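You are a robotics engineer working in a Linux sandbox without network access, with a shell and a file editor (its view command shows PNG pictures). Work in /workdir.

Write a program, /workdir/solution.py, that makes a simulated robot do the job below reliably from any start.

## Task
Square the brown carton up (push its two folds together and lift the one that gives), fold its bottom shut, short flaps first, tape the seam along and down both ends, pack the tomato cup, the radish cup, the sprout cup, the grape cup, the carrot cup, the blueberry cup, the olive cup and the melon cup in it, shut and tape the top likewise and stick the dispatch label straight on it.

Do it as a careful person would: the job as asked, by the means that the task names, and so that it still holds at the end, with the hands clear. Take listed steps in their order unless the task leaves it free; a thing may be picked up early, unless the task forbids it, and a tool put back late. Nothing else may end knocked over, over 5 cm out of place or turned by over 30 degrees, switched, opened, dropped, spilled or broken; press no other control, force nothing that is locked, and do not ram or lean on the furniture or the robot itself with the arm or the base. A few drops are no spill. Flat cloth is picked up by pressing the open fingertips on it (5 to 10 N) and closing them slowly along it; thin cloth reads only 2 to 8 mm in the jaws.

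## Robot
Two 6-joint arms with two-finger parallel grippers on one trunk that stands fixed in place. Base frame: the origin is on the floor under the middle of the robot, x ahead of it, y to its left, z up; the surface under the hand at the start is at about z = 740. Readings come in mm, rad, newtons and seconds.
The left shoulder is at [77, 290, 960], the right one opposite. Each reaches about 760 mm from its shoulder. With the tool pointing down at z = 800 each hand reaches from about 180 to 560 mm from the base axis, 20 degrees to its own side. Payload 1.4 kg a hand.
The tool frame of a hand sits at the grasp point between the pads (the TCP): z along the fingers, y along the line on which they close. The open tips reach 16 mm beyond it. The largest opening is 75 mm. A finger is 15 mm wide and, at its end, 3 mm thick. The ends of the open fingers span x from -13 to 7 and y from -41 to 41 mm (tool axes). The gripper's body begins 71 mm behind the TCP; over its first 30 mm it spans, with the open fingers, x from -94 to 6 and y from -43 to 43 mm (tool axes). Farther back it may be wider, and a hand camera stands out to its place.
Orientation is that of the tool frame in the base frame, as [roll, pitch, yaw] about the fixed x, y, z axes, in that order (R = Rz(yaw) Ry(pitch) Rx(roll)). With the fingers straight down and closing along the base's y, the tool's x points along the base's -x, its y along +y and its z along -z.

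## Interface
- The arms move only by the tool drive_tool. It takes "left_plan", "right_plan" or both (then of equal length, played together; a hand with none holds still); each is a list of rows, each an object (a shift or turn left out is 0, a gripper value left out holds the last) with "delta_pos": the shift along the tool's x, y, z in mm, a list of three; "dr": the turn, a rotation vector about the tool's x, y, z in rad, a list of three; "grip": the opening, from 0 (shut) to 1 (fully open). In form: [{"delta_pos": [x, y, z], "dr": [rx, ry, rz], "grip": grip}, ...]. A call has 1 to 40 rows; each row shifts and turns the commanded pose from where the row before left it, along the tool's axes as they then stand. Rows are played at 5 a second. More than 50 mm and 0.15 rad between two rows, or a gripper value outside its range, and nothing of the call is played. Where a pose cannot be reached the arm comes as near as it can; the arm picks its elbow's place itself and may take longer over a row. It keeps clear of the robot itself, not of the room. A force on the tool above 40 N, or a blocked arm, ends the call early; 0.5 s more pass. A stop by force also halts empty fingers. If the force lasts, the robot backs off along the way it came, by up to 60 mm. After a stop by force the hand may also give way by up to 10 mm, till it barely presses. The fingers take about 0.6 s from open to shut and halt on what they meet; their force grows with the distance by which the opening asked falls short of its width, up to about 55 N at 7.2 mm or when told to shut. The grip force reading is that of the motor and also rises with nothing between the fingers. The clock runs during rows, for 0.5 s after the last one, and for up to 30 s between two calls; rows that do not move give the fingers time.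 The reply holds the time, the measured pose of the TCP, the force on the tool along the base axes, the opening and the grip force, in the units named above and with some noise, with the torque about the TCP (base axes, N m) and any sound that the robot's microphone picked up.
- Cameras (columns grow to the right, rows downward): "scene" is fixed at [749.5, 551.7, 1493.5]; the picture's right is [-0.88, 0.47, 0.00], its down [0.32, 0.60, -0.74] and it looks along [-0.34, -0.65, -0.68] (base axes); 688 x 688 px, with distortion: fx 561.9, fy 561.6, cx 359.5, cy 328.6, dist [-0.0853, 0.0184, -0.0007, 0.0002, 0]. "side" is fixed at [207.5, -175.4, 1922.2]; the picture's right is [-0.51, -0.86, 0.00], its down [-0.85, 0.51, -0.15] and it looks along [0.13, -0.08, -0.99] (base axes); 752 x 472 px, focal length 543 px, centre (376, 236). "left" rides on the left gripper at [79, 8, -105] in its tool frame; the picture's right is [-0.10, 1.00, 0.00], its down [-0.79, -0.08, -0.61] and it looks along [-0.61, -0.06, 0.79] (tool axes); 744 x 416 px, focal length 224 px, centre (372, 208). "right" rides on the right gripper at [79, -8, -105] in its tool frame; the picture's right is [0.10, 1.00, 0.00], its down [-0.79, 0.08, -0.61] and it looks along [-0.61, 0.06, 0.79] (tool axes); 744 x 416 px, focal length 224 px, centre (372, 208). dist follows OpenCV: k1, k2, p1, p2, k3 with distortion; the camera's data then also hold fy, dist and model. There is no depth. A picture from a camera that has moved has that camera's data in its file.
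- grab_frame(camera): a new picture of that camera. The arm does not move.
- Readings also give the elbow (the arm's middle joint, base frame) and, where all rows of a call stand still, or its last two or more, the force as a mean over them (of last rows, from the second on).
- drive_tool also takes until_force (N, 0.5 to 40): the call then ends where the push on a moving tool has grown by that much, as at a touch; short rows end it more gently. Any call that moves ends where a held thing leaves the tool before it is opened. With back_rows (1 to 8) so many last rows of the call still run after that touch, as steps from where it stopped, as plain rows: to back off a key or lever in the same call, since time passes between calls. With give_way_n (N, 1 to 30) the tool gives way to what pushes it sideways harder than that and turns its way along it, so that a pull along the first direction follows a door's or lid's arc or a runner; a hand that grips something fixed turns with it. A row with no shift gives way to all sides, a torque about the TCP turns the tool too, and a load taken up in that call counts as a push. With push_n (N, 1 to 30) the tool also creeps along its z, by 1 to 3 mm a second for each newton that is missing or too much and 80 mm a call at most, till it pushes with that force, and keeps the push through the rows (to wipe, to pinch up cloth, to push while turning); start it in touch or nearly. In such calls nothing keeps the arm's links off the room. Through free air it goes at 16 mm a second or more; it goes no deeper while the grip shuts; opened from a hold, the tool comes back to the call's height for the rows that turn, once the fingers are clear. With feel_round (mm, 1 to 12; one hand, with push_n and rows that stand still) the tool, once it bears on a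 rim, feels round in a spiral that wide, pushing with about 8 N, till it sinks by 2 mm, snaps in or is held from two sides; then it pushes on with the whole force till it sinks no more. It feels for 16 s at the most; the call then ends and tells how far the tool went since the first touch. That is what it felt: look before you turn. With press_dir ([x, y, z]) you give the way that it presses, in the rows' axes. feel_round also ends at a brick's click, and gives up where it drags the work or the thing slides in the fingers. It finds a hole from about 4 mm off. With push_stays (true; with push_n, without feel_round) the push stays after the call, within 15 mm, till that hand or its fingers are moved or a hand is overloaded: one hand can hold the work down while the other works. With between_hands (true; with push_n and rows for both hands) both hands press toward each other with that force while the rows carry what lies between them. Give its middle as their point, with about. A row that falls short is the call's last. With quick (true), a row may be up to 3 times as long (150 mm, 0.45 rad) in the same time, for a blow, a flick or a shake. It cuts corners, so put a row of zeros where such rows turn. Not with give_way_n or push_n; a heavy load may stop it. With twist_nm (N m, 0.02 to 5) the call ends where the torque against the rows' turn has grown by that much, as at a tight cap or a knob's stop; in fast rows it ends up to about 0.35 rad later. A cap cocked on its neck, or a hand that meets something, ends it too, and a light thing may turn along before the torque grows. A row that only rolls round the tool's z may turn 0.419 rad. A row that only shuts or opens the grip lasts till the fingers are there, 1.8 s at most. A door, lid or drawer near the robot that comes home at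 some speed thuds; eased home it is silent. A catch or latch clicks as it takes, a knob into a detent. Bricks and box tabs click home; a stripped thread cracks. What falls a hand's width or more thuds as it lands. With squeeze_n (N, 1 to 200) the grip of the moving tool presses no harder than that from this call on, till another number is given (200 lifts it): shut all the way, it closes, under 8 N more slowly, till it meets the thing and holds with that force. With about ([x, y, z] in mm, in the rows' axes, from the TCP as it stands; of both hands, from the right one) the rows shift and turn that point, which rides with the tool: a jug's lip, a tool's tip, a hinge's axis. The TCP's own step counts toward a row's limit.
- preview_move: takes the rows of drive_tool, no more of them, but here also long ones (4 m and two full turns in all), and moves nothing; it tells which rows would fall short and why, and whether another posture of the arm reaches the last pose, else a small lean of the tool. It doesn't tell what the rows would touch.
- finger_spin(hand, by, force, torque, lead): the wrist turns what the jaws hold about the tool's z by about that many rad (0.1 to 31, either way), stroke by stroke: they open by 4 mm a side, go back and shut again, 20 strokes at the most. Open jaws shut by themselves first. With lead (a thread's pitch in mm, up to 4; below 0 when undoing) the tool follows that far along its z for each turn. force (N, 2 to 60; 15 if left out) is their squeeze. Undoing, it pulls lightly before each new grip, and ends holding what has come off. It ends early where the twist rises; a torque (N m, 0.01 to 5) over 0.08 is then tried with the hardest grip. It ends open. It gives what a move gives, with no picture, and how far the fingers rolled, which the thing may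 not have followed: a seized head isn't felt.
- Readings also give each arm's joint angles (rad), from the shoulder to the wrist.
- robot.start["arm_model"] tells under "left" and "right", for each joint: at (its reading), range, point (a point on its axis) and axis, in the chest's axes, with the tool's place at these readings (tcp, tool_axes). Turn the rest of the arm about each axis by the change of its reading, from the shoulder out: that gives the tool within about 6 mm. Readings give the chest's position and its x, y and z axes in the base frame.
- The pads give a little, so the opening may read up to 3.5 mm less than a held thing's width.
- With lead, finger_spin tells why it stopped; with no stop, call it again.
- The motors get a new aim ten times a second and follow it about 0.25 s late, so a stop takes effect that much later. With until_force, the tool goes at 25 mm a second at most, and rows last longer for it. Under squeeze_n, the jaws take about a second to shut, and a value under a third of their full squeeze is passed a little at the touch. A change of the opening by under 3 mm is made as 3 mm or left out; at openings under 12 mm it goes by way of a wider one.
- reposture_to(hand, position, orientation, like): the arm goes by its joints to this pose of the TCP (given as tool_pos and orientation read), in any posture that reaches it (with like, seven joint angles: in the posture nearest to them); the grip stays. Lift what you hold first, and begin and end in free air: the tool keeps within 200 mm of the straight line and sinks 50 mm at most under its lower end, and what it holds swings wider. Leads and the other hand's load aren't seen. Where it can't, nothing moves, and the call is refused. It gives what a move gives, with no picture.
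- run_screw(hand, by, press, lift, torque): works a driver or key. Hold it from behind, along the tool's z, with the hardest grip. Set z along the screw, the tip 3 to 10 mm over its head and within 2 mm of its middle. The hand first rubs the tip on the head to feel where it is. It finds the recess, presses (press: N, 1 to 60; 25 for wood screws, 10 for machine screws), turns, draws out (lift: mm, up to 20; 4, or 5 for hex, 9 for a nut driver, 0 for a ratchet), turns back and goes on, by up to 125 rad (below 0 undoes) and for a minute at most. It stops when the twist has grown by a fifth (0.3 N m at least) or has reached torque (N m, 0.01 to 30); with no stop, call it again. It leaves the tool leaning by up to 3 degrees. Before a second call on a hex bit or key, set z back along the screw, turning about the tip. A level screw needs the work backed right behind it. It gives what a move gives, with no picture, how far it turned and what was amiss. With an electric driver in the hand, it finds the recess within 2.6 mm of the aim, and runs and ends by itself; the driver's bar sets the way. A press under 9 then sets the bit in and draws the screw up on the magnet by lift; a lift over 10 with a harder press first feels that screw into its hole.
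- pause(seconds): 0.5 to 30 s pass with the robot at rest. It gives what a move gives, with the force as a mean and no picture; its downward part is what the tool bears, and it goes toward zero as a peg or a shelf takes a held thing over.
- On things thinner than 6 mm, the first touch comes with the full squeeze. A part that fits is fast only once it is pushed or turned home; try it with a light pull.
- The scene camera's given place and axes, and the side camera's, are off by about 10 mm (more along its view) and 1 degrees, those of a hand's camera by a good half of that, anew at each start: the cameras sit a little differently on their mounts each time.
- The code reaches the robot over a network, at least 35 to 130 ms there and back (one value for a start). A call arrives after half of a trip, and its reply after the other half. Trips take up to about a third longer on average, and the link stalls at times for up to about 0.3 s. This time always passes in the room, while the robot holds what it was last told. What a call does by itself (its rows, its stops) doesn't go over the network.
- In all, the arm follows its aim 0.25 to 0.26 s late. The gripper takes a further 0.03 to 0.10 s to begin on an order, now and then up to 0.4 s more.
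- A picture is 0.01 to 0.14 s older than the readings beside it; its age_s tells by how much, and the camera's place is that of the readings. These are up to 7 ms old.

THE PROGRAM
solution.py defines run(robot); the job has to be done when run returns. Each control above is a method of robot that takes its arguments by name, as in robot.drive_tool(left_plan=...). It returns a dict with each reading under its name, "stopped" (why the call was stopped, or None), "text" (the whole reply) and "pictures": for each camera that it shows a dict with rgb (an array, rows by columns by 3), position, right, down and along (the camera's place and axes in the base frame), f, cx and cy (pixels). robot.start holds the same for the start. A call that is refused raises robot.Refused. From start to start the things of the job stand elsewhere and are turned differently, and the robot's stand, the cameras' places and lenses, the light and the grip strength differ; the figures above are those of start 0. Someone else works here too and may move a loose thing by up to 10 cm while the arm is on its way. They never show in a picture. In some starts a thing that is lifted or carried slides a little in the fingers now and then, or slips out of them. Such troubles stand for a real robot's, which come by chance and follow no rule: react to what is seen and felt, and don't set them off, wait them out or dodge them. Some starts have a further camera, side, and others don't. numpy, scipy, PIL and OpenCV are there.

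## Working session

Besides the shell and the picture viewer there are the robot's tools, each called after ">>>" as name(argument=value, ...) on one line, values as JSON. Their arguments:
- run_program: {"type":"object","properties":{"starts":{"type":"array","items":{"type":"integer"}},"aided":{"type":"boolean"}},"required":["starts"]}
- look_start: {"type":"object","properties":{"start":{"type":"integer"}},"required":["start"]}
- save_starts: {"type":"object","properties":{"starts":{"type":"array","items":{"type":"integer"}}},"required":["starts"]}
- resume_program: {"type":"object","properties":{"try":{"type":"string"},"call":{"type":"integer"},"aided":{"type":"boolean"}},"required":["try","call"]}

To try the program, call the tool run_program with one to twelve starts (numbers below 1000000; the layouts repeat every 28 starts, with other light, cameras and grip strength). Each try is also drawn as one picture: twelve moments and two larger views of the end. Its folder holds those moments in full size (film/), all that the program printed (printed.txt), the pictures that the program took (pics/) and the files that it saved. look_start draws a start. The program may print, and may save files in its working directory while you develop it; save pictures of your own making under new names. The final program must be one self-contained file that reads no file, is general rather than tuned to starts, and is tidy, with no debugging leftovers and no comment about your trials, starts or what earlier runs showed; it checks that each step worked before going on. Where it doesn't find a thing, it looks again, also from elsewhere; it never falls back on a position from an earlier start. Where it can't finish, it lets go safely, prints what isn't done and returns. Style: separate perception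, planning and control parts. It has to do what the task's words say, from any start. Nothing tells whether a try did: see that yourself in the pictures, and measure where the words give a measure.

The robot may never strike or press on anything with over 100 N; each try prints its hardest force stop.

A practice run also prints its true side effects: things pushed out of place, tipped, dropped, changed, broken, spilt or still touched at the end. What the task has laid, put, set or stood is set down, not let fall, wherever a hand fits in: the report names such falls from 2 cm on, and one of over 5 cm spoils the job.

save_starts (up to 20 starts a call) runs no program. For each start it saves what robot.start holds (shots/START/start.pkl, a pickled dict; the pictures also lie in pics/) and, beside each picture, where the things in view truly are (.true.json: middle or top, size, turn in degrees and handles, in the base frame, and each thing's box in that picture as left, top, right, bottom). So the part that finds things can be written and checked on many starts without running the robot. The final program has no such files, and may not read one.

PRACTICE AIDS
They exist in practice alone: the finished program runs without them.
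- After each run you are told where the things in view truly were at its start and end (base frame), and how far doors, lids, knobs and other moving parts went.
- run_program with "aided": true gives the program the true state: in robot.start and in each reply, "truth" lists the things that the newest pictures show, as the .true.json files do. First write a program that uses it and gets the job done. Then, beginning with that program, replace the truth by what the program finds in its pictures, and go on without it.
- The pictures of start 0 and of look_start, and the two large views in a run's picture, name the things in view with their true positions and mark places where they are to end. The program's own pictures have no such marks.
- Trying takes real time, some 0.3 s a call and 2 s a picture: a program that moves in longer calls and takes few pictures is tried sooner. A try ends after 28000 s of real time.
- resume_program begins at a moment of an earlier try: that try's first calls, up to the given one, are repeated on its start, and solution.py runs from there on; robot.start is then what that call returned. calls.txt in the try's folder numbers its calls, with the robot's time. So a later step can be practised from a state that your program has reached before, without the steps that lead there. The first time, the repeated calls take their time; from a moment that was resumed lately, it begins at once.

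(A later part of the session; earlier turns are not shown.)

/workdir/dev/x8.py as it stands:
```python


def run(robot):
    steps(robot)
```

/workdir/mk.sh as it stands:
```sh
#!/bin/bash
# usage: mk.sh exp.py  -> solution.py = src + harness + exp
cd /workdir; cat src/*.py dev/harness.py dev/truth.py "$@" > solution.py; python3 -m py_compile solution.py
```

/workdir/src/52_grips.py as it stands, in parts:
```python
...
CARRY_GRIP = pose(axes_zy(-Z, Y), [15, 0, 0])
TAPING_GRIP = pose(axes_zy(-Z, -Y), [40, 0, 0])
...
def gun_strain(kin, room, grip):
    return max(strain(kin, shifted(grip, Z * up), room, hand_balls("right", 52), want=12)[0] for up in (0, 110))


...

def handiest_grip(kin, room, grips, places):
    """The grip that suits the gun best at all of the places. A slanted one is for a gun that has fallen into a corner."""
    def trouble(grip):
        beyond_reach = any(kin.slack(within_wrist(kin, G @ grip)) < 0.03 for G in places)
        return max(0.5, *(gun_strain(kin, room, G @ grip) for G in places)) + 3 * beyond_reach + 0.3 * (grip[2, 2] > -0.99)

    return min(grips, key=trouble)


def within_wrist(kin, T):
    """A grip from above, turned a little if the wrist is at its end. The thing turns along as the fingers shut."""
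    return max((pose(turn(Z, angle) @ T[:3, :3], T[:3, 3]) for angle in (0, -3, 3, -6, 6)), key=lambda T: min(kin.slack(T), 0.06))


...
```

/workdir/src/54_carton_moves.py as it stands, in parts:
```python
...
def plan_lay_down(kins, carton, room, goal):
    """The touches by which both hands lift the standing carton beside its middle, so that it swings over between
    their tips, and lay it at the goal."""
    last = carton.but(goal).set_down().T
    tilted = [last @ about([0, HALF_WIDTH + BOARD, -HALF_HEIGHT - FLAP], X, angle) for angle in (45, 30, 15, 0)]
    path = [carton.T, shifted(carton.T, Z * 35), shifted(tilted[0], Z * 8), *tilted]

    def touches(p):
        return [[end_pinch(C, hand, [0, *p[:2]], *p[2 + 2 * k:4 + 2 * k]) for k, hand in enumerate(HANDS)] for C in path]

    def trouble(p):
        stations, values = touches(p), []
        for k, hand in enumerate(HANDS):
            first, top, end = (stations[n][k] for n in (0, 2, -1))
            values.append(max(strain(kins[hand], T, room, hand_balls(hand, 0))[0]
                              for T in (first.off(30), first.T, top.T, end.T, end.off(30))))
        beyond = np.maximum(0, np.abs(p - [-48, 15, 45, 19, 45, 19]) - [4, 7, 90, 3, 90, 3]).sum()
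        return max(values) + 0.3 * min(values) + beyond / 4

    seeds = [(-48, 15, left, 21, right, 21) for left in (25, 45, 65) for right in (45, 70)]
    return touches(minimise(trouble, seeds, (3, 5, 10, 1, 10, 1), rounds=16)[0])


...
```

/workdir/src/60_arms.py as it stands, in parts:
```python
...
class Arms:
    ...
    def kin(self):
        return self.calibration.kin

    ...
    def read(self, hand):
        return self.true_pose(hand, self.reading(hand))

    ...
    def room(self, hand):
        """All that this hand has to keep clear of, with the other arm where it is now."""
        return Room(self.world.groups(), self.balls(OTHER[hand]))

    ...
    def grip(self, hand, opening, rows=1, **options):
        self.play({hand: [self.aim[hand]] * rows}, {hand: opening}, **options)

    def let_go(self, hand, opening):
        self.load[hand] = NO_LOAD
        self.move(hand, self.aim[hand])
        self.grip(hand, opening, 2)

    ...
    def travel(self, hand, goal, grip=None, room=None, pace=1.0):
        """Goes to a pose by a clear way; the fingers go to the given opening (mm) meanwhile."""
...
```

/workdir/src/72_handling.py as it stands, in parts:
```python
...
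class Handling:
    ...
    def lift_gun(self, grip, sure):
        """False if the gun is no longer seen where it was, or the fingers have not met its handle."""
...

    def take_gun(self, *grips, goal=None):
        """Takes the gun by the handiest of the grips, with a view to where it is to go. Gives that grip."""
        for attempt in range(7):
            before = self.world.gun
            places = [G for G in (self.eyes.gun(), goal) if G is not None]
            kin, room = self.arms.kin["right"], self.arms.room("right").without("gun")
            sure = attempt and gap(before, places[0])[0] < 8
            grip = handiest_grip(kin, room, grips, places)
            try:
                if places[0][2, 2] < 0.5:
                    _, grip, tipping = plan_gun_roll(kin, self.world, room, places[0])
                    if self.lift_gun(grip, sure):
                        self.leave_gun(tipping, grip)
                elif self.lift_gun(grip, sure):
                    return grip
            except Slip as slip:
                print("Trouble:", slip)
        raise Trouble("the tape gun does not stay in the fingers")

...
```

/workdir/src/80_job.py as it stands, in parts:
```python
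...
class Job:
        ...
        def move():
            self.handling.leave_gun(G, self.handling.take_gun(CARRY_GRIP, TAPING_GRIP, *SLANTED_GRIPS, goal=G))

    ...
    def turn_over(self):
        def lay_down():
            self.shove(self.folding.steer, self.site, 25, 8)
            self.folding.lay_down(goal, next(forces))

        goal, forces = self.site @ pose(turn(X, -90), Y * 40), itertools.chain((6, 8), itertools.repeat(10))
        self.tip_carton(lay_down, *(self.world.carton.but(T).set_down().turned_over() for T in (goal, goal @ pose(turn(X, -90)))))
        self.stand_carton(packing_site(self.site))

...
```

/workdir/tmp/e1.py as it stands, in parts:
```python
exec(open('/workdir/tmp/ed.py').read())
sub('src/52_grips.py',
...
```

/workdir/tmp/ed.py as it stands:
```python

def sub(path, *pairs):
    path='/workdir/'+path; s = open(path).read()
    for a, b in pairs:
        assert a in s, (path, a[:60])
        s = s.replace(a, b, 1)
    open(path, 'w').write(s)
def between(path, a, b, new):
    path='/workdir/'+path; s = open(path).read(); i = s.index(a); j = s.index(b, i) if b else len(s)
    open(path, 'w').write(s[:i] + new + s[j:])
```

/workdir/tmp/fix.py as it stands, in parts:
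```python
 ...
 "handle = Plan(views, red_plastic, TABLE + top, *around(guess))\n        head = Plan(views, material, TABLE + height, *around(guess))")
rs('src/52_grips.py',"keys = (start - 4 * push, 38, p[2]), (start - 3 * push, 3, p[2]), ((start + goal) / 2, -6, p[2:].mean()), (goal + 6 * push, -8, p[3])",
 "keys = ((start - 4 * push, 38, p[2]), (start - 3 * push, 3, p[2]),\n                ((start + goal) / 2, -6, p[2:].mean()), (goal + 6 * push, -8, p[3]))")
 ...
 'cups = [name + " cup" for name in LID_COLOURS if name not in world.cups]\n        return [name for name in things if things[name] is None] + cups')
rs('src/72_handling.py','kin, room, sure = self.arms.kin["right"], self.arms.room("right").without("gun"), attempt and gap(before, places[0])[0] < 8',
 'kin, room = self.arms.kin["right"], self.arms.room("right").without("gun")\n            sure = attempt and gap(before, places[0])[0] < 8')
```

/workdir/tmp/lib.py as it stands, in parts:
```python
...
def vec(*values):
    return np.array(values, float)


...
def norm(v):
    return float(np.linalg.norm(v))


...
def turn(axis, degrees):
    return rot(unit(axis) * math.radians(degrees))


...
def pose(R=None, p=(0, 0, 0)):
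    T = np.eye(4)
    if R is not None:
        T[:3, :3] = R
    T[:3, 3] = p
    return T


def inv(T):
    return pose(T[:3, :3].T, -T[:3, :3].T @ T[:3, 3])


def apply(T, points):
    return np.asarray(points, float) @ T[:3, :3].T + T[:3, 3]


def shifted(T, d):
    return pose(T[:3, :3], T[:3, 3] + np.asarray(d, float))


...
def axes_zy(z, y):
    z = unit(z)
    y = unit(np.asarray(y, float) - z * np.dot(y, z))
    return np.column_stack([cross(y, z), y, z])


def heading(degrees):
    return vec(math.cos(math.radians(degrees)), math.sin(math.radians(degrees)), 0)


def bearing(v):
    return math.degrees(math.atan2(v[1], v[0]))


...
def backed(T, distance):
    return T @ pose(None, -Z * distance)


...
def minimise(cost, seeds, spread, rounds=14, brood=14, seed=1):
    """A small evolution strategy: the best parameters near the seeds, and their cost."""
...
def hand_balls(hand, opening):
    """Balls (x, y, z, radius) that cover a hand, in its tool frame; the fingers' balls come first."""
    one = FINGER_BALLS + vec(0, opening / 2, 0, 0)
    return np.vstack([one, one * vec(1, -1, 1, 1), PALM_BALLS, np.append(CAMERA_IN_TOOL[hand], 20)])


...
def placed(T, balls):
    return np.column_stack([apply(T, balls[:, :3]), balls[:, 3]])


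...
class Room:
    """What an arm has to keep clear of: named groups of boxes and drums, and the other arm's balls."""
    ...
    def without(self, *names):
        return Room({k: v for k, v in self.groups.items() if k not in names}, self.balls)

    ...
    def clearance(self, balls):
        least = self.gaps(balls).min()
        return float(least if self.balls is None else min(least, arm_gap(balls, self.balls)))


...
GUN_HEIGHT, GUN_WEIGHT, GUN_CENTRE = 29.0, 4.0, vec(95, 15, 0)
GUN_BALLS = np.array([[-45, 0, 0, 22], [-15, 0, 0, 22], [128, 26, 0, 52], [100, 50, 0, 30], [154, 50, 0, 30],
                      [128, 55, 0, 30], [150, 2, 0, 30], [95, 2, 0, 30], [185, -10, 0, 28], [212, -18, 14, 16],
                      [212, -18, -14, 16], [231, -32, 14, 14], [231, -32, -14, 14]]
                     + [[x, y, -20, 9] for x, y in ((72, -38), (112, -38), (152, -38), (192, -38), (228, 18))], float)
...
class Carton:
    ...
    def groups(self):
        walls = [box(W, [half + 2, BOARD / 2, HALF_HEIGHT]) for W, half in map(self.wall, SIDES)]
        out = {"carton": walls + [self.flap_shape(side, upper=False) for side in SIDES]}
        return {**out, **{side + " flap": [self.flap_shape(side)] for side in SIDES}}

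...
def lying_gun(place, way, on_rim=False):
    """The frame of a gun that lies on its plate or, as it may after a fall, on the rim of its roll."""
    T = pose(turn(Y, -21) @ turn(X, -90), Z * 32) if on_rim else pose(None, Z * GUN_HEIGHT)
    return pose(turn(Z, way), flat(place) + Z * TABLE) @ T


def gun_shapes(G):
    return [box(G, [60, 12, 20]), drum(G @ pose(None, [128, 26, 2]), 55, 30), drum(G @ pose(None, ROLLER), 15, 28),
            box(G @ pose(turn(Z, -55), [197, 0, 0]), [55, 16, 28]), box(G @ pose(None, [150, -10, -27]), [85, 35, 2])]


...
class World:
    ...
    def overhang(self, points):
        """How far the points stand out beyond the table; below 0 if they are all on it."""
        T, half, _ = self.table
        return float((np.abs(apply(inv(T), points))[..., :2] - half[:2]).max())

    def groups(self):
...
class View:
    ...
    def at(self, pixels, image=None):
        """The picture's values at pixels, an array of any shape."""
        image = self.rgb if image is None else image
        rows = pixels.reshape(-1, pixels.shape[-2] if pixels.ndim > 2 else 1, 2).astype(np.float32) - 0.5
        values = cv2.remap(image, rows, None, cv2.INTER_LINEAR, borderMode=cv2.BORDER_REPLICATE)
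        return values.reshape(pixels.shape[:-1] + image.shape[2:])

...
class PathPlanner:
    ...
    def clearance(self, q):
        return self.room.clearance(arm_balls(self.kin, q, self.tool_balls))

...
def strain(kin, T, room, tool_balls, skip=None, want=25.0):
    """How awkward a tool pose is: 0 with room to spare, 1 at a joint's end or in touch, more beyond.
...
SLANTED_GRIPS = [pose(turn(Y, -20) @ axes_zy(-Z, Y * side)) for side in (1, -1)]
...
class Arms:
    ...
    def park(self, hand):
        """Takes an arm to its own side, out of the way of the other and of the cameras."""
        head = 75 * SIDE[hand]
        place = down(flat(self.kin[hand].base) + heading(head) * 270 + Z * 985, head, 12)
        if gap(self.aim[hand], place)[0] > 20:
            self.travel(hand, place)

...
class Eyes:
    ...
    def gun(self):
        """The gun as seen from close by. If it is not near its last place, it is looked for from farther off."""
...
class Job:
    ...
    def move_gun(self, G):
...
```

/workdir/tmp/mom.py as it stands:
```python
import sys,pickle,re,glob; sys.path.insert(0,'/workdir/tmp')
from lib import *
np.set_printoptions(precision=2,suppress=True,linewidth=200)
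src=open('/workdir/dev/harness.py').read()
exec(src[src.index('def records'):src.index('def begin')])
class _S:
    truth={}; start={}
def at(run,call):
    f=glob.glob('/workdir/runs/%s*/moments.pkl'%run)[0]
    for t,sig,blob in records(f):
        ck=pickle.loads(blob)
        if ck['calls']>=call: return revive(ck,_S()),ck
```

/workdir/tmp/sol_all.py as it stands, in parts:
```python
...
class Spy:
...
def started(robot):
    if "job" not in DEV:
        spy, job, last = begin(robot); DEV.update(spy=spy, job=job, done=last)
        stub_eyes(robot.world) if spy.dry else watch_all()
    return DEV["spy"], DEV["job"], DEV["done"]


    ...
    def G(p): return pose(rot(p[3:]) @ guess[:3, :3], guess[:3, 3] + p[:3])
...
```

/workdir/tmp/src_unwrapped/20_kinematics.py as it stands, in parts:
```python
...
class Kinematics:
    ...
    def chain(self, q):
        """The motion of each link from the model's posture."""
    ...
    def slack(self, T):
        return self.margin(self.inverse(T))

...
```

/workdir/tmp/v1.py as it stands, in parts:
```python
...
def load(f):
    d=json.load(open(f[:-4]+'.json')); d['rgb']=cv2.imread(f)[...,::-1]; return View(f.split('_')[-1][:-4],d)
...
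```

>>> resume_program(try="144_start373", call=367, aided=true)

```text
start 373: the program ran to its end; ended at 812 s after 52 calls; force stops 0; side effects: none; picture: runs/146_start373/film.png
truly, at the start (base frame, mm): tomato cup middle [482.0, 371.0, 770.0], turned 51.0 degrees; brown carton inside top [419.0, 79.0, 828.0], turned -113.0 degrees; radish cup middle [332.0, -514.0, 770.0], turned -168.0 degrees; sprout cup middle [376.0, 298.0, 770.0], turned -93.0 degrees; grape cup middle [384.0, 392.0, 770.0], turned 114.0 degrees; carrot cup middle [576.0, 261.0, 770.0], turned 0.0 degrees; blueberry cup middle [666.0, 238.0, 770.0], turned -51.0 degrees; olive cup middle [629.0, 66.0, 770.0], turned -99.0 degrees; melon cup middle [755.0, 394.0, 770.0], turned -133.0 degrees; dispatch label middle [603.0, -493.0, 815.0], turned -119.0 degrees; brown carton back bottom flap middle [308.0, -58.0, 752.0], turned to 0.0 degrees (shut 90.0, open 0.0); brown carton right bottom flap middle [296.0, -97.0, 745.0], turned to -0.0 degrees (shut 90.0, open 0.0); brown carton back wall middle [392.0, -94.0, 752.0], turned to 178.0 degrees (shut 90.0, open 0.0); brown carton front bottom flap middle [374.0, 98.0, 742.0], turned to 0.0 degrees (shut 90.0, open 0.0); brown carton back top flap middle [476.0, -129.0, 752.0], turned to 0.0 degrees (shut 90.0, open 0.0); brown carton left bottom flap middle [393.0, 134.0, 749.0], turned to 0.0 degrees (shut 90.0, open 0.0)
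truly, at the end (base frame, mm): brown carton middle [504.0, -68.0, 874.0], turned 90.0 degrees; tomato cup middle [482.0, 371.0, 770.0], turned 51.0 degrees; brown carton inside top [417.0, -68.0, 916.0], turned 90.0 degrees; radish cup middle [332.0, -514.0, 770.0], turned -168.0 degrees; sprout cup middle [376.0, 298.0, 770.0], turned -93.0 degrees; grape cup middle [384.0, 392.0, 770.0], turned 114.0 degrees; carrot cup middle [576.0, 261.0, 770.0], turned 0.0 degrees; blueberry cup middle [666.0, 238.0, 770.0], turned -51.0 degrees; olive cup middle [647.0, 27.0, 770.0], turned -102.0 degrees; melon cup middle [755.0, 394.0, 770.0], turned -133.0 degrees; dispatch label middle [603.0, -493.0, 815.0], turned -119.0 degrees; brown carton left wall middle [416.0, -197.0, 874.0], turned to 91.9 degrees (shut 90.0, open 0.0); brown carton right wall middle [418.0, 56.0, 874.0], turned to 91.9 degrees (shut 90.0, open 0.0); brown carton left bottom flap middle [415.0, -154.0, 917.0], turned to 91.0 degrees (shut 90.0, open 0.0); brown carton right bottom flap middle [419.0, 13.0, 915.0], turned to 94.1 degrees (shut 90.0, open 0.0); brown carton right top flap middle [418.0, 56.0, 787.0], turned to -0.0 degrees (shut 90.0, open 0.0)
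truly, parts that move: brown carton back bottom flap turns from 90 (shut) to 0 (open) degrees: 0 at the start, -10.1 to 90.3 on the way, 90.2 at the end; brown carton right bottom flap turns from 90 (shut) to 0 (open) degrees: -0 at the start, -0 to 156 on the way, 94.1 at the end; brown carton back wall turns from 90 (shut) to 0 (open) degrees: 178 at the start, 45 to 178 on the way, 88.1 at the end; brown carton front bottom flap turns from 90 (shut) to 0 (open) degrees: 0 at the start, -1.6 to 90.6 on the way, 90.2 at the end; brown carton back top flap turns from 90 (shut) to 0 (open) degrees: 0 at the start, 0 to 1.9 on the way, 0.3 at the end; brown carton left bottom flap turns from 90 (shut) to 0 (open) degrees: 0 at the start, 0 to 150.8 on the way, 91 at the end; brown carton left wall turns from 90 (shut) to 0 (open) degrees: 2 at the start, 2 to 120.6 on the way, 91.9 at the end; brown carton left top flap turns from 90 (shut) to 0 (open) degrees: 0 at the start, 0 to 3.2 on the way, 1 at the end
resumed at 367 off 0.0
27 tilt 0 slid [19, 20]
24.5 tilt 4 slid [1, 12]
22 tilt 7 slid [0, 1]
19.5 tilt 8 slid [2, 1]
17 tilt 8 slid [1, 2]
```

```bash
cd /workdir && python3 - <<'EOF'
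exec(open('/workdir/tmp/ed.py').read())
sub('src/54_carton_moves.py',
 ("np.abs(p - [-48, 15, 45, 19, 45, 19]) - [4, 7, 90, 3, 90, 3]).sum()", "np.abs(p - [-48, 8, 45, 14, 45, 14]) - [4, 8, 90, 3, 90, 3]).sum()"),
 ("seeds = [(-48, 15, left, 21, right, 21) for", "seeds = [(-48, 10, left, 16, right, 16) for"))
sub('src/80_job.py', ("itertools.chain((6, 8), itertools.repeat(10))", "itertools.chain((7, 8), itertools.repeat(10))"))
sub('src/52_grips.py', ('''def handiest_grip(''', '''def plan_gun_drag(kin, world, room, G):
    """How a leaning hand draws a gun from where it cannot be lifted: the hand's first pose, and the shift."""
    fingers, things, head = hand_balls("right", 52), room.without("table"), Room({"head": gun_shapes(G)[1:]})

    def hand_at(p):
        return backed(G @ pose(turn(X, p[2]) @ turn(Y, p[3]) @ axes_zy(-Z, Y * p[5]), X * np.clip(p[4], -40, 40)), 6)

    def trouble(p):
        T, shift = hand_at(p), vec(*p[:2], 0)
        there, halfway = shifted(G, shift), shifted(G, shift / 2)
        values = [strain(kin, shifted(backed(T, back), way), room, fingers, want=12)[0]
                  for back in (0, 60) for way in (0 * shift, shift)]
        values += [min(gun_strain(kin, room, there @ grip) for grip in (CARRY_GRIP, TAPING_GRIP)),
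                   1 + world.overhang(apply(there, GUN_BALLS[:, :3])) / 50, 1 - head.clearance(placed(T, fingers)) / 12,
                   1 - min(things.clearance(placed(way, GUN_BALLS)) + more for way, more in ((there, 0), (halfway, 15))) / 30]
        return max(0.3, *values) + 0.3 * np.mean(np.maximum(values, 0)) + (abs(p[2]) + norm(shift) / 8) / 150

    home = bearing(kin.base - G[:3, 3])
    seeds = [(*(heading(home + aside) * 130)[:2], roll, pitch, 20, flip)
             for aside in (-35, 35) for roll in (-30, 0, 30) for pitch in (-30, 0, 30) for flip in (1, -1)]
    p = minimise(trouble, seeds, (30, 30, 8, 10, 12, 0), rounds=24)[0]
    return hand_at(p), vec(*p[:2], 0)


def beyond_grasp(kin, room, T):
    """Whether a grip on the lying gun is out of reach, or has no room."""
    return kin.slack(within_wrist(kin, T)) < 0.03 or gun_strain(kin, room, within_wrist(kin, T)) > 2


def handiest_grip('''),
('''        beyond_reach = any(kin.slack(within_wrist(kin, G @ grip)) < 0.03 for G in places)
        return max(0.5, *(gun_strain(kin, room, G @ grip) for G in places)) + 3 * beyond_reach + 0.3 * (grip[2, 2] > -0.99)''',
'''        beyond = any(beyond_grasp(kin, room, G @ grip) for G in places)
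        return max(0.5, *(gun_strain(kin, room, G @ grip) for G in places)) + 3 * beyond + 0.3 * (grip[2, 2] > -0.99)'''))
sub('src/72_handling.py', ('''    def take_gun(self''', '''    def drag_gun(self, T, shift):
        arms, hand = self.arms, "right"
        arms.travel(hand, backed(T, 60), grip=52)
        arms.move(hand, T, step=15)
        arms.grip(hand, 0, 2, squeeze_n=10)
        arms.move(hand, shifted(T, shift), step=8)
        arms.let_go(hand, 52)
        self.world.gun = shifted(self.world.gun, shift)
        arms.move(hand, backed(shifted(T, shift), 60))

    def take_gun(self'''),
('''                elif self.lift_gun(grip, sure):
                    return grip''', '''                elif beyond_grasp(kin, room, places[0] @ grip):
                    self.drag_gun(*plan_gun_drag(kin, self.world, room, places[0]))
                elif self.lift_gun(grip, sure):
                    return grip'''))
EOF
sed -n '/    def grip(/,/^$/p;/    def let_go/,/^$/p;/    def move/,/^$/p;/    def check_hold/,/^$/p;/    def travel/,/^$/p' src/60_arms.py; bash tmp/show.sh minimise backed; sed -n '/    def slack/,/^$/p' src/20_kinematics.py
```

```text
    def check_hold(self, hand, wait=0.0):
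        load = self.load[hand]
        if load.width and wait:
            self.pause(wait)
        if self.opening(hand) < load.width - 0.01 and load.width:
            self.load[hand] = NO_LOAD
            self.world.dropped(load.name, self.read(hand) @ load.frame)
            raise Slip("the %s has slipped out of the %s hand" % (load.name, hand))

    def move(self, hand, *poses, step=25.0, swing=0.11, grip=None, **options):
        self.follow({hand: between(self.aim[hand], poses, step, swing)}, {hand: grip}, **options)

    def grip(self, hand, opening, rows=1, **options):
        self.play({hand: [self.aim[hand]] * rows}, {hand: opening}, **options)

    def let_go(self, hand, opening):
        self.load[hand] = NO_LOAD
        self.move(hand, self.aim[hand])
        self.grip(hand, opening, 2)

    def travel(self, hand, goal, grip=None, room=None, pace=1.0):
        """Goes to a pose by a clear way; the fingers go to the given opening (mm) meanwhile."""
        kin = self.kin[hand]
        target = kin.inverse(goal)
        if kin.margin(target) < 0:
            raise Trouble("a pose is out of the %s arm's reach" % hand)
        if grip is not None and grip < self.opening(hand) - 10:
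            self.grip(hand, grip)
        balls = self.tool_balls(hand, max(self.opening(hand), grip or 0))
        room = room or self.room(hand)
        if room.clearance(arm_balls(kin, target, balls)) < 0:
            raise Trouble("something is in the %s arm's way" % hand)
        for attempt in range(3):
            start = kin.inverse(self.aim[hand])
            start = self.joints(hand) if start is None else start
            way = PathPlanner(kin, room, balls, attempt).plan(start, target)
            if way is None:
                break
            rows, last, before = [], self.aim[hand], self.aim[hand]
            for a, b in zip(way, way[1:]):
                for s in np.linspace(0, 1, 2 + int(np.abs(b - a).max() / 0.012))[1:]:
                    T = kin.forward(a + (b - a) * s)
                    far, angle = gap(last, T)
                    if far > 36 * pace or angle > 0.125:
                        rows.append(before)
                        last = before
                    before = T
            rows = [self.aim[hand]] + between(self.aim[hand], rows + [goal], 44, 0.14)
            why = self.play({hand: rows[1:]}, {hand: grip})
            misses = [far + 200 * angle for far, angle in (gap(self.read(hand), T) for T in rows)]
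            if why is None and misses[-1] < 35:
                astray = hand in self.adrift or gap(self.read(hand), goal)[0] > 9
                return self.anchor(hand) if astray else None
            self.resync(hand)
            at = int(np.argmin(misses))
            self.play({hand: between(self.aim[hand], rows[max(0, at - 4):max(1, at)][::-1], 25, 0.11)})
            room = room.plus(**{"hitch %d" % attempt: [drum(pose(None, rows[min(at + 1, len(rows) - 1)][:3, 3]), 5, 5)]})
        raise Trouble("no clear way for the %s arm" % hand)
# 10_geometry.py
def backed(T, distance):
    return T @ pose(None, -Z * distance)
# 10_geometry.py
def minimise(cost, seeds, spread, rounds=14, brood=14, seed=1):
    """A small evolution strategy: the best parameters near the seeds, and their cost."""
    random = np.random.default_rng(seed)
    spread = np.asarray(spread, float)
    pool = sorted(((cost(np.asarray(s, float)), k, np.asarray(s, float)) for k, s in enumerate(seeds)))
    for k in range(rounds):
        parents = pool[:max(1, 4 - 4 * k // rounds)]
        scale = 0.85 ** (k * 14 / rounds)
        for j in range(brood):
            child = parents[j % len(parents)][2] + random.normal(0, 1, len(spread)) * spread * scale
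            pool.append((cost(child), len(seeds) + k * brood + j, child))
        pool = sorted(pool)[:4]
    return pool[0][2], pool[0][0]
    def slack(self, T):
        return self.margin(self.inverse(T))
```

```bash
cd /workdir && cat src/*.py > tmp/lib.py && cat dryall.sh && nproc && cat > tmp/g2.py <<'EOF'
exec(open('tmp/mom.py').read())
import lib,time
job,ck=at('144_start369',397); world=job.world; kin=job.arms.kin['right']
job.arms.park=lambda h:None
room=Room(world.groups()).without('gun')
print({k:v[0][0][:3,3].round() for k,v in world.groups().items() if k in('feeder','leaflet','table','gun')}, list(world.groups()))
rng=np.random.default_rng(0); things=room.without('table')
Gs=[pickle.load(open('tmp/g370.pkl','rb'))]
while len(Gs)<60:
    c=vec(rng.uniform(280,700),rng.uniform(-520,-200),0); w=rng.uniform(0,360)
    G=lying_gun(c-heading(w)*110,w)
    if things.clearance(placed(G,GUN_BALLS))>0 and world.overhang(apply(G,[GUN_CENTRE]))<-20: Gs.append(G)
n=0
for G in Gs:
    grip=handiest_grip(kin,room,[CARRY_GRIP,TAPING_GRIP,*SLANTED_GRIPS],[G,job.gun_rest])
    s=gun_strain(kin,room,within_wrist(kin,G@grip))
    if beyond_grasp(kin,room,G@grip):
        t=time.time(); T,sh=plan_gun_drag(kin,world,room,G); f=hand_balls('right',52)
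        print(G[:2,3].round(),round(bearing(G[:3,0])),'s %.1f'%s,'shift',sh[:2].round(),'lean %.0f roll %.0f'%(np.degrees(np.arccos(-T[2,2])),np.degrees(np.arcsin(T[2,1]))),
          np.round([strain(kin,x,room,f,want=12)[0] for x in (backed(T,60),T,shifted(T,sh))],1),
          'after %.1f'%min(gun_strain(kin,room,shifted(G,sh)@g) for g in (CARRY_GRIP,TAPING_GRIP)),'cl %.0f'%things.clearance(placed(shifted(G,sh),GUN_BALLS)),'%.0fs'%(time.time()-t))
    elif s>1 or beyond_grasp(kin,room,job.gun_rest@grip): print('tight',G[:2,3].round(),round(bearing(G[:3,0])),round(s,2),beyond_grasp(kin,room,job.gun_rest@grip))
EOF
python3 tmp/g2.py
```

```text
#!/bin/bash
# dryall.sh layouts...: dry runs, two at a time
cd /workdir; cp solution.py tmp/sol_all.py; export SOL=tmp/sol_all.py OMP_NUM_THREADS=1 OPENBLAS_NUM_THREADS=1
printf '%s\n' "$@" | xargs -P2 -I{} sh -c 'python3 dev/fake.py start {} > tmp/dry_{}.txt 2>&1'
for n in "$@"; do echo "$n: $(grep -c '!!' tmp/dry/$n/trace.txt) $( (grep -o '?? .*' tmp/dry/$n/trace.txt | cut -d: -f1,2; grep -o 'Trouble: the.*' tmp/dry_$n.txt) | sort | uniq -c | tr -s ' ' | tr '\n' ';' | cut -c1-250) $(grep -o 'FAILED.*' tmp/dry_$n.txt | cut -c1-120) $(tail -1 tmp/dry_$n.txt | grep -o 't=.*\|^[A-Za-z]*Error.*')"; done
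2
{'table': array([  0.,   0., 640.]), 'gun': array([ 260., -498.,  769.]), 'feeder': array([ 414., -614.,  778.]), 'leaflet': array([ 703., -162.,  873.])} ['table', 'robot', 'grape', 'tomato', 'sprout', 'blueberry', 'melon', 'radish', 'olive', 'carrot', 'carton', 'left flap', 'right flap', 'near flap', 'far flap', 'gun', 'feeder', 'leaflet']
[ 662. -497.] 110 s 9.1 shift [-180.   27.] lean 31 roll 26 [0.  0.3 0.3] after 0.5 cl 18 1s
[ 654. -400.] -97 s 9.1 shift [-170.  111.] lean 35 roll -25 [0.3 0.4 0.2] after 0.1 cl 19 1s
[ 615. -481.] 141 s 8.8 shift [-140.   55.] lean 26 roll 0 [0. 0. 0.] after 0.2 cl 41 1s
[ 733. -370.] -136 s 9.3 shift [-193.   19.] lean 32 roll 22 [1.  2.  0.8] after 0.9 cl 6 1s
[ 226. -270.] -26 s 2.4 shift [  53. -108.] lean 13 roll 3 [0.  0.8 0. ] after 0.0 cl 22 1s
[ 673. -263.] -87 s 9.2 shift [-147.  -96.] lean 23 roll 23 [2.1 2.2 0.3] after 0.6 cl 21 1s
[ 481. -178.] -104 s 2.3 shift [  10. -111.] lean 16 roll 11 [0.8 1.4 0. ] after 0.2 cl 15 1s
[ 686. -374.] -98 s 9.2 shift [-137.    6.] lean 30 roll 30 [0.  0.5 0.5] after 1.3 cl 2 1s
tight [ 510. -547.] 87 1.11 False
[ 787. -366.] -161 s 9.5 shift [-202.  -15.] lean 48 roll 37 [2.8 2.8 1.8] after 2.5 cl -18 1s
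tight [ 187. -455.] 28 1.05 False
[ 631. -440.] -171 s 8.9 shift [-145.   40.] lean 25 roll -0 [0. 0. 0.] after 0.3 cl 40 1s
[ 672. -559.] 142 s 9.2 shift [-151.  119.] lean 17 roll 0 [3.2 3.3 2.8] after 1.0 cl 41 1s
[ 687. -249.] -89 s 9.2 shift [-177. -115.] lean 32 roll 32 [2.1 2.1 0.6] after 0.4 cl -3 1s
tight [ 562. -317.] -84 1.2 False
[ 513. -534.] 141 s 3.1 shift [-48.  62.] lean 20 roll -0 [0. 0. 0.] after 0.3 cl 39 1s
[ 616. -500.] 119 s 8.9 shift [-142.   35.] lean 29 roll 8 [0. 0. 0.] after 0.4 cl 20 1s
[ 786. -448.] -176 s 9.6 shift [-303.  -27.] lean 50 roll 38 [2.4 2.3 1.7] after 0.5 cl -4 1s
[ 651. -581.] 127 s 9.2 shift [-161.  122.] lean 35 roll 26 [0.  0.5 0.2] after 0.5 cl 26 1s
[ 693. -542.] 153 s 9.3 shift [-99. 123.] lean 18 roll 0 [3.8 3.8 3.3] after 3.4 cl 29 1s
tight [ 246. -304.] -15 1.69 False
[ 413. -194.] -110 s 2.7 shift [-108.  -85.] lean 15 roll 12 [1.  1.2 0. ] after 0.0 cl 16 1s
[ 565. -515.] 109 s 8.7 shift [-206.   74.] lean 26 roll -1 [0. 0. 0.] after 0.0 cl 23 1s
tight [ 444. -502.] 156 1.33 False
[ 755. -413.] -177 s 9.4 shift [-266.  -40.] lean 45 roll 34 [2.8 2.8 2.1] after 0.5 cl 17 1s
[ 498. -240.] -155 s 2.4 shift [-21. -42.] lean 28 roll 16 [0.  0.3 0. ] after 0.1 cl 42 1s
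[ 591. -555.] 54 s 9.1 shift [-191.   50.] lean 18 roll 18 [0.1 0.4 0.1] after 0.0 cl 0 1s
[ 394. -184.] -119 s 2.3 shift [  -0. -119.] lean 39 roll 34 [1.2 1.6 0.7] after 0.0 cl 30 1s
```

```bash
cd /workdir && python3 - <<'EOF'
exec(open('/workdir/tmp/ed.py').read())
sub('src/52_grips.py', ("for roll in (-30, 0, 30) for pitch in (-30, 0, 30) for flip in (1, -1)]\n    p = minimise(trouble, seeds, (30, 30, 8, 10, 12, 0), rounds=24)[0]",
 "for roll in range(-40, 41, 20) for pitch in range(-40, 41, 20) for flip in (1, -1)]\n    p = minimise(trouble, seeds, (30, 30, 8, 10, 15, 0), rounds=30, brood=28)[0]"))
EOF
cat src/*.py > tmp/lib.py; python3 tmp/g2.py | grep -v tight | cut -d'[' -f2,4- | awk 'NR>1' | cut -c1-70 | paste - - ; cat > dev/x23.py <<'EOF'


def run(robot):
    spy, job, last = started(robot)
    arms, world, kin = job.arms, job.world, job.arms.kin["right"]
    arms.park("left")
    for far in (pose(turn(Z, 110), [662, -497, 769]), pose(turn(Z, -97), [654, -400, 769])):
        T, shift = plan_gun_drag(kin, world, arms.room("right").without("gun"), far)
        job.move_gun(shifted(far, shift))
        job.handling.drag_gun(world.gun @ inv(far) @ T, -shift)
        G = job.eyes.gun(); print("far", G[:3, 3].round(), round(bearing(G[:3, 0])), "call", spy.calls)
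        job.move_gun(job.gun_rest)
        print("back", spy.calls)
EOF
./mk.sh dev/x23.py
```

```text
 662. -497.] 110 s 9.1 shift [0.  0.2 0.2] after 0.4 cl 17 2s	 654. -400.] -97 s 9.1 shift [0.  0.4 0.4] after 0.1 cl 18 2s
 615. -481.] 141 s 8.8 shift [0. 0. 0.] after 0.3 cl 40 2s	 733. -370.] -136 s 9.3 shift [1.1 2.  0.6] after 1.1 cl -20 2s
 226. -270.] -26 s 2.4 shift [0.  0.8 0. ] after 0.0 cl 37 2s	 673. -263.] -87 s 9.2 shift [1.7 2.1 0.7] after 0.5 cl 11 2s
 481. -178.] -104 s 2.3 shift [0.8 1.4 0. ] after 0.0 cl 19 2s	 686. -374.] -98 s 9.2 shift [0.  0.5 0.5] after 0.0 cl 15 2s
 787. -366.] -161 s 9.5 shift [2.8 2.8 1.5] after 0.4 cl 27 2s	 631. -440.] -171 s 8.9 shift [0. 0. 0.] after 0.3 cl 42 2s
 672. -559.] 142 s 9.2 shift [0.  1.2 0. ] after 0.7 cl 34 2s	 687. -249.] -89 s 9.2 shift [2.1 2.1 0.6] after 0.3 cl -1 2s
 513. -534.] 141 s 3.1 shift [0. 0. 0.] after 0.3 cl 37 2s	 616. -500.] 119 s 8.9 shift [0.  0.1 0. ] after 0.0 cl 29 2s
 786. -448.] -176 s 9.6 shift [2.4 2.3 2.1] after 0.6 cl 29 2s	 651. -581.] 127 s 9.2 shift [0.  0.5 0.4] after 0.4 cl 30 2s
 693. -542.] 153 s 9.3 shift [3.8 3.8 3.1] after 0.6 cl 31 2s	 413. -194.] -110 s 2.7 shift [1.  1.2 0. ] after 0.0 cl 17 3s
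 565. -515.] 109 s 8.7 shift [0. 0. 0.] after 0.0 cl 22 2s	 755. -413.] -177 s 9.4 shift [2.8 2.8 2.2] after 0.4 cl 32 2s
 498. -240.] -155 s 2.4 shift [0.  0.3 0. ] after 0.2 cl 42 2s	 591. -555.] 54 s 9.1 shift [0.  0.2 0.1] after 0.0 cl 0 2s
 394. -184.] -119 s 2.3 shift [1.5 1.6 0.2] after 0.0 cl 19 2s	
```

>>> resume_program(try="144_start369", call=397, aided=true)

```text
start 369: the program ran to its end; ended at 1076 s after 109 calls; force stops 0; side effects: none; picture: runs/147_start369/film.png
truly, at the start (base frame, mm): brown carton middle [366.0, 57.0, 742.0], turned -105.0 degrees; tomato cup middle [211.0, 199.0, 770.0], turned -89.0 degrees; brown carton inside top [325.0, 68.0, 828.0], turned -105.0 degrees; radish cup middle [240.0, -665.0, 770.0], turned -138.0 degrees; sprout cup middle [317.0, 260.0, 770.0], turned 127.0 degrees; grape cup middle [232.0, 356.0, 770.0], turned 128.0 degrees; carrot cup middle [565.0, -39.0, 770.0], turned -180.0 degrees; blueberry cup middle [604.0, 282.0, 770.0], turned 138.0 degrees; olive cup middle [500.0, 235.0, 770.0], turned 29.0 degrees; melon cup middle [632.0, 164.0, 770.0], turned 107.0 degrees; dispatch label middle [389.0, -623.0, 815.0], turned -72.0 degrees; brown carton back wall middle [322.0, -107.0, 752.0], turned to 178.0 degrees (shut 90.0, open 0.0); brown carton back bottom flap middle [234.0, -84.0, 752.0], turned to 0.0 degrees (shut 90.0, open 0.0); brown carton back top flap middle [410.0, -131.0, 752.0], turned to 0.0 degrees (shut 90.0, open 0.0); brown carton front bottom flap middle [278.0, 80.0, 742.0], turned to 0.0 degrees (shut 90.0, open 0.0); brown carton front top flap middle [454.0, 33.0, 742.0], turned to 0.0 degrees (shut 90.0, open 0.0)
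truly, at the end (base frame, mm): brown carton middle [517.0, -71.0, 874.0], turned 95.0 degrees; tomato cup middle [211.0, 199.0, 770.0], turned -89.0 degrees; brown carton inside top [430.0, -78.0, 916.0], turned 95.0 degrees; radish cup middle [240.0, -665.0, 770.0], turned -138.0 degrees; sprout cup middle [317.0, 260.0, 770.0], turned 127.0 degrees; grape cup middle [232.0, 356.0, 770.0], turned 128.0 degrees; carrot cup middle [350.0, 375.0, 770.0], turned -161.0 degrees; blueberry cup middle [604.0, 282.0, 770.0], turned 138.0 degrees; olive cup middle [476.0, 325.0, 770.0], turned 70.0 degrees; melon cup middle [632.0, 164.0, 770.0], turned 107.0 degrees; dispatch label middle [389.0, -623.0, 815.0], turned -72.0 degrees; red tape gun middle [326.0, -430.0, 769.0], turned 35.0 degrees; label feeder middle [413.0, -615.0, 777.0], turned -72.0 degrees; brown carton left wall middle [440.0, -207.0, 874.0], turned to 92.1 degrees (shut 90.0, open 0.0); brown carton left bottom flap middle [435.0, -165.0, 913.0], turned to 96.6 degrees (shut 90.0, open 0.0); brown carton left top flap middle [440.0, -207.0, 787.0], turned to 0.9 degrees (shut 90.0, open 0.0)
truly, parts that move: brown carton back wall turns from 90 (shut) to 0 (open) degrees: 178 at the start, 45 to 178 on the way, 87.9 at the end; brown carton back bottom flap turns from 90 (shut) to 0 (open) degrees: 0 at the start, -8.5 to 90.4 on the way, 90.3 at the end; brown carton back top flap turns from 90 (shut) to 0 (open) degrees: 0 at the start, -0.1 to 2.1 on the way, -0.1 at the end; brown carton front bottom flap turns from 90 (shut) to 0 (open) degrees: 0 at the start, -6.9 to 90.7 on the way, 90.2 at the end; brown carton front top flap turns from 90 (shut) to 0 (open) degrees: 0 at the start,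 0 to 8.7 on the way, 0.3 at the end; brown carton left bottom flap turns from 90 (shut) to 0 (open) degrees: 0 at the start, 0 to 159.7 on the way, 96.6 at the end; brown carton left wall turns from 90 (shut) to 0 (open) degrees: 2 at the start, 2 to 117.8 on the way, 92.1 at the end; brown carton left top flap turns from 90 (shut) to 0 (open) degrees: 0 at the start, 0 to 4.8 on the way, 0.9 at the end
resumed at 397 off 1.1
far [ 660. -499.  769.] 116 call 425
back 451
far [ 642. -385.  769.] -94 call 478
back 506
```

```bash
cd /workdir; ./mk.sh dev/x8.py; timeout 570 ./dryall.sh 0 1 2 4 5 6 7 8 9 10 11 12 13 14 2>&1 | cut -c1-160 | paste - - ; grep -c drag_gun tmp/dry/*/trace.txt | grep -v ":0"
```

```text
0: 0   t=1467	1: 0   t=1415
2: 0   t=1432	4: 0   t=1447
5: 0   t=1410	6: 0   t=1439
7: 0   t=1425	8: 0   t=1395
9: 0   t=1381	10: 0   t=1405
11: 1   t=1421	12: 0   t=1408
13: 0   t=1395	14: 0   t=1450
```

```bash
cd /workdir && timeout 570 ./dryall.sh 15 16 17 18 19 20 21 22 23 24 25 26 27 2>&1 | cut -c1-160 | paste - - ; grep -c drag_gun tmp/dry/*/trace.txt | grep -v ":0"; grep -h '!!' tmp/dry/*/trace.txt | grep -i "carry\|come_" | cut -c1-160 | head
```

```text
15: 0   t=1371	16: 0   t=1408
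17: 0   t=1386	18: 2   t=1363
19: 0   t=1470	20: 0   t=1387
21: 0   t=1371	22: 0   t=1369
23: 0   t=1403	24: 2   t=1373
25: 0   t=1396	26: 1   t=1380
27: 0   t=1440	
```

```bash
cd /workdir && cat src/*.py > solution.py; cp solution.py tmp/final_v4.py; awk 'length>130' solution.py | wc -l; python3 tmp/end2.py 143 366 368 369 371 372 374 375 376 377 378
```

```text
0
```

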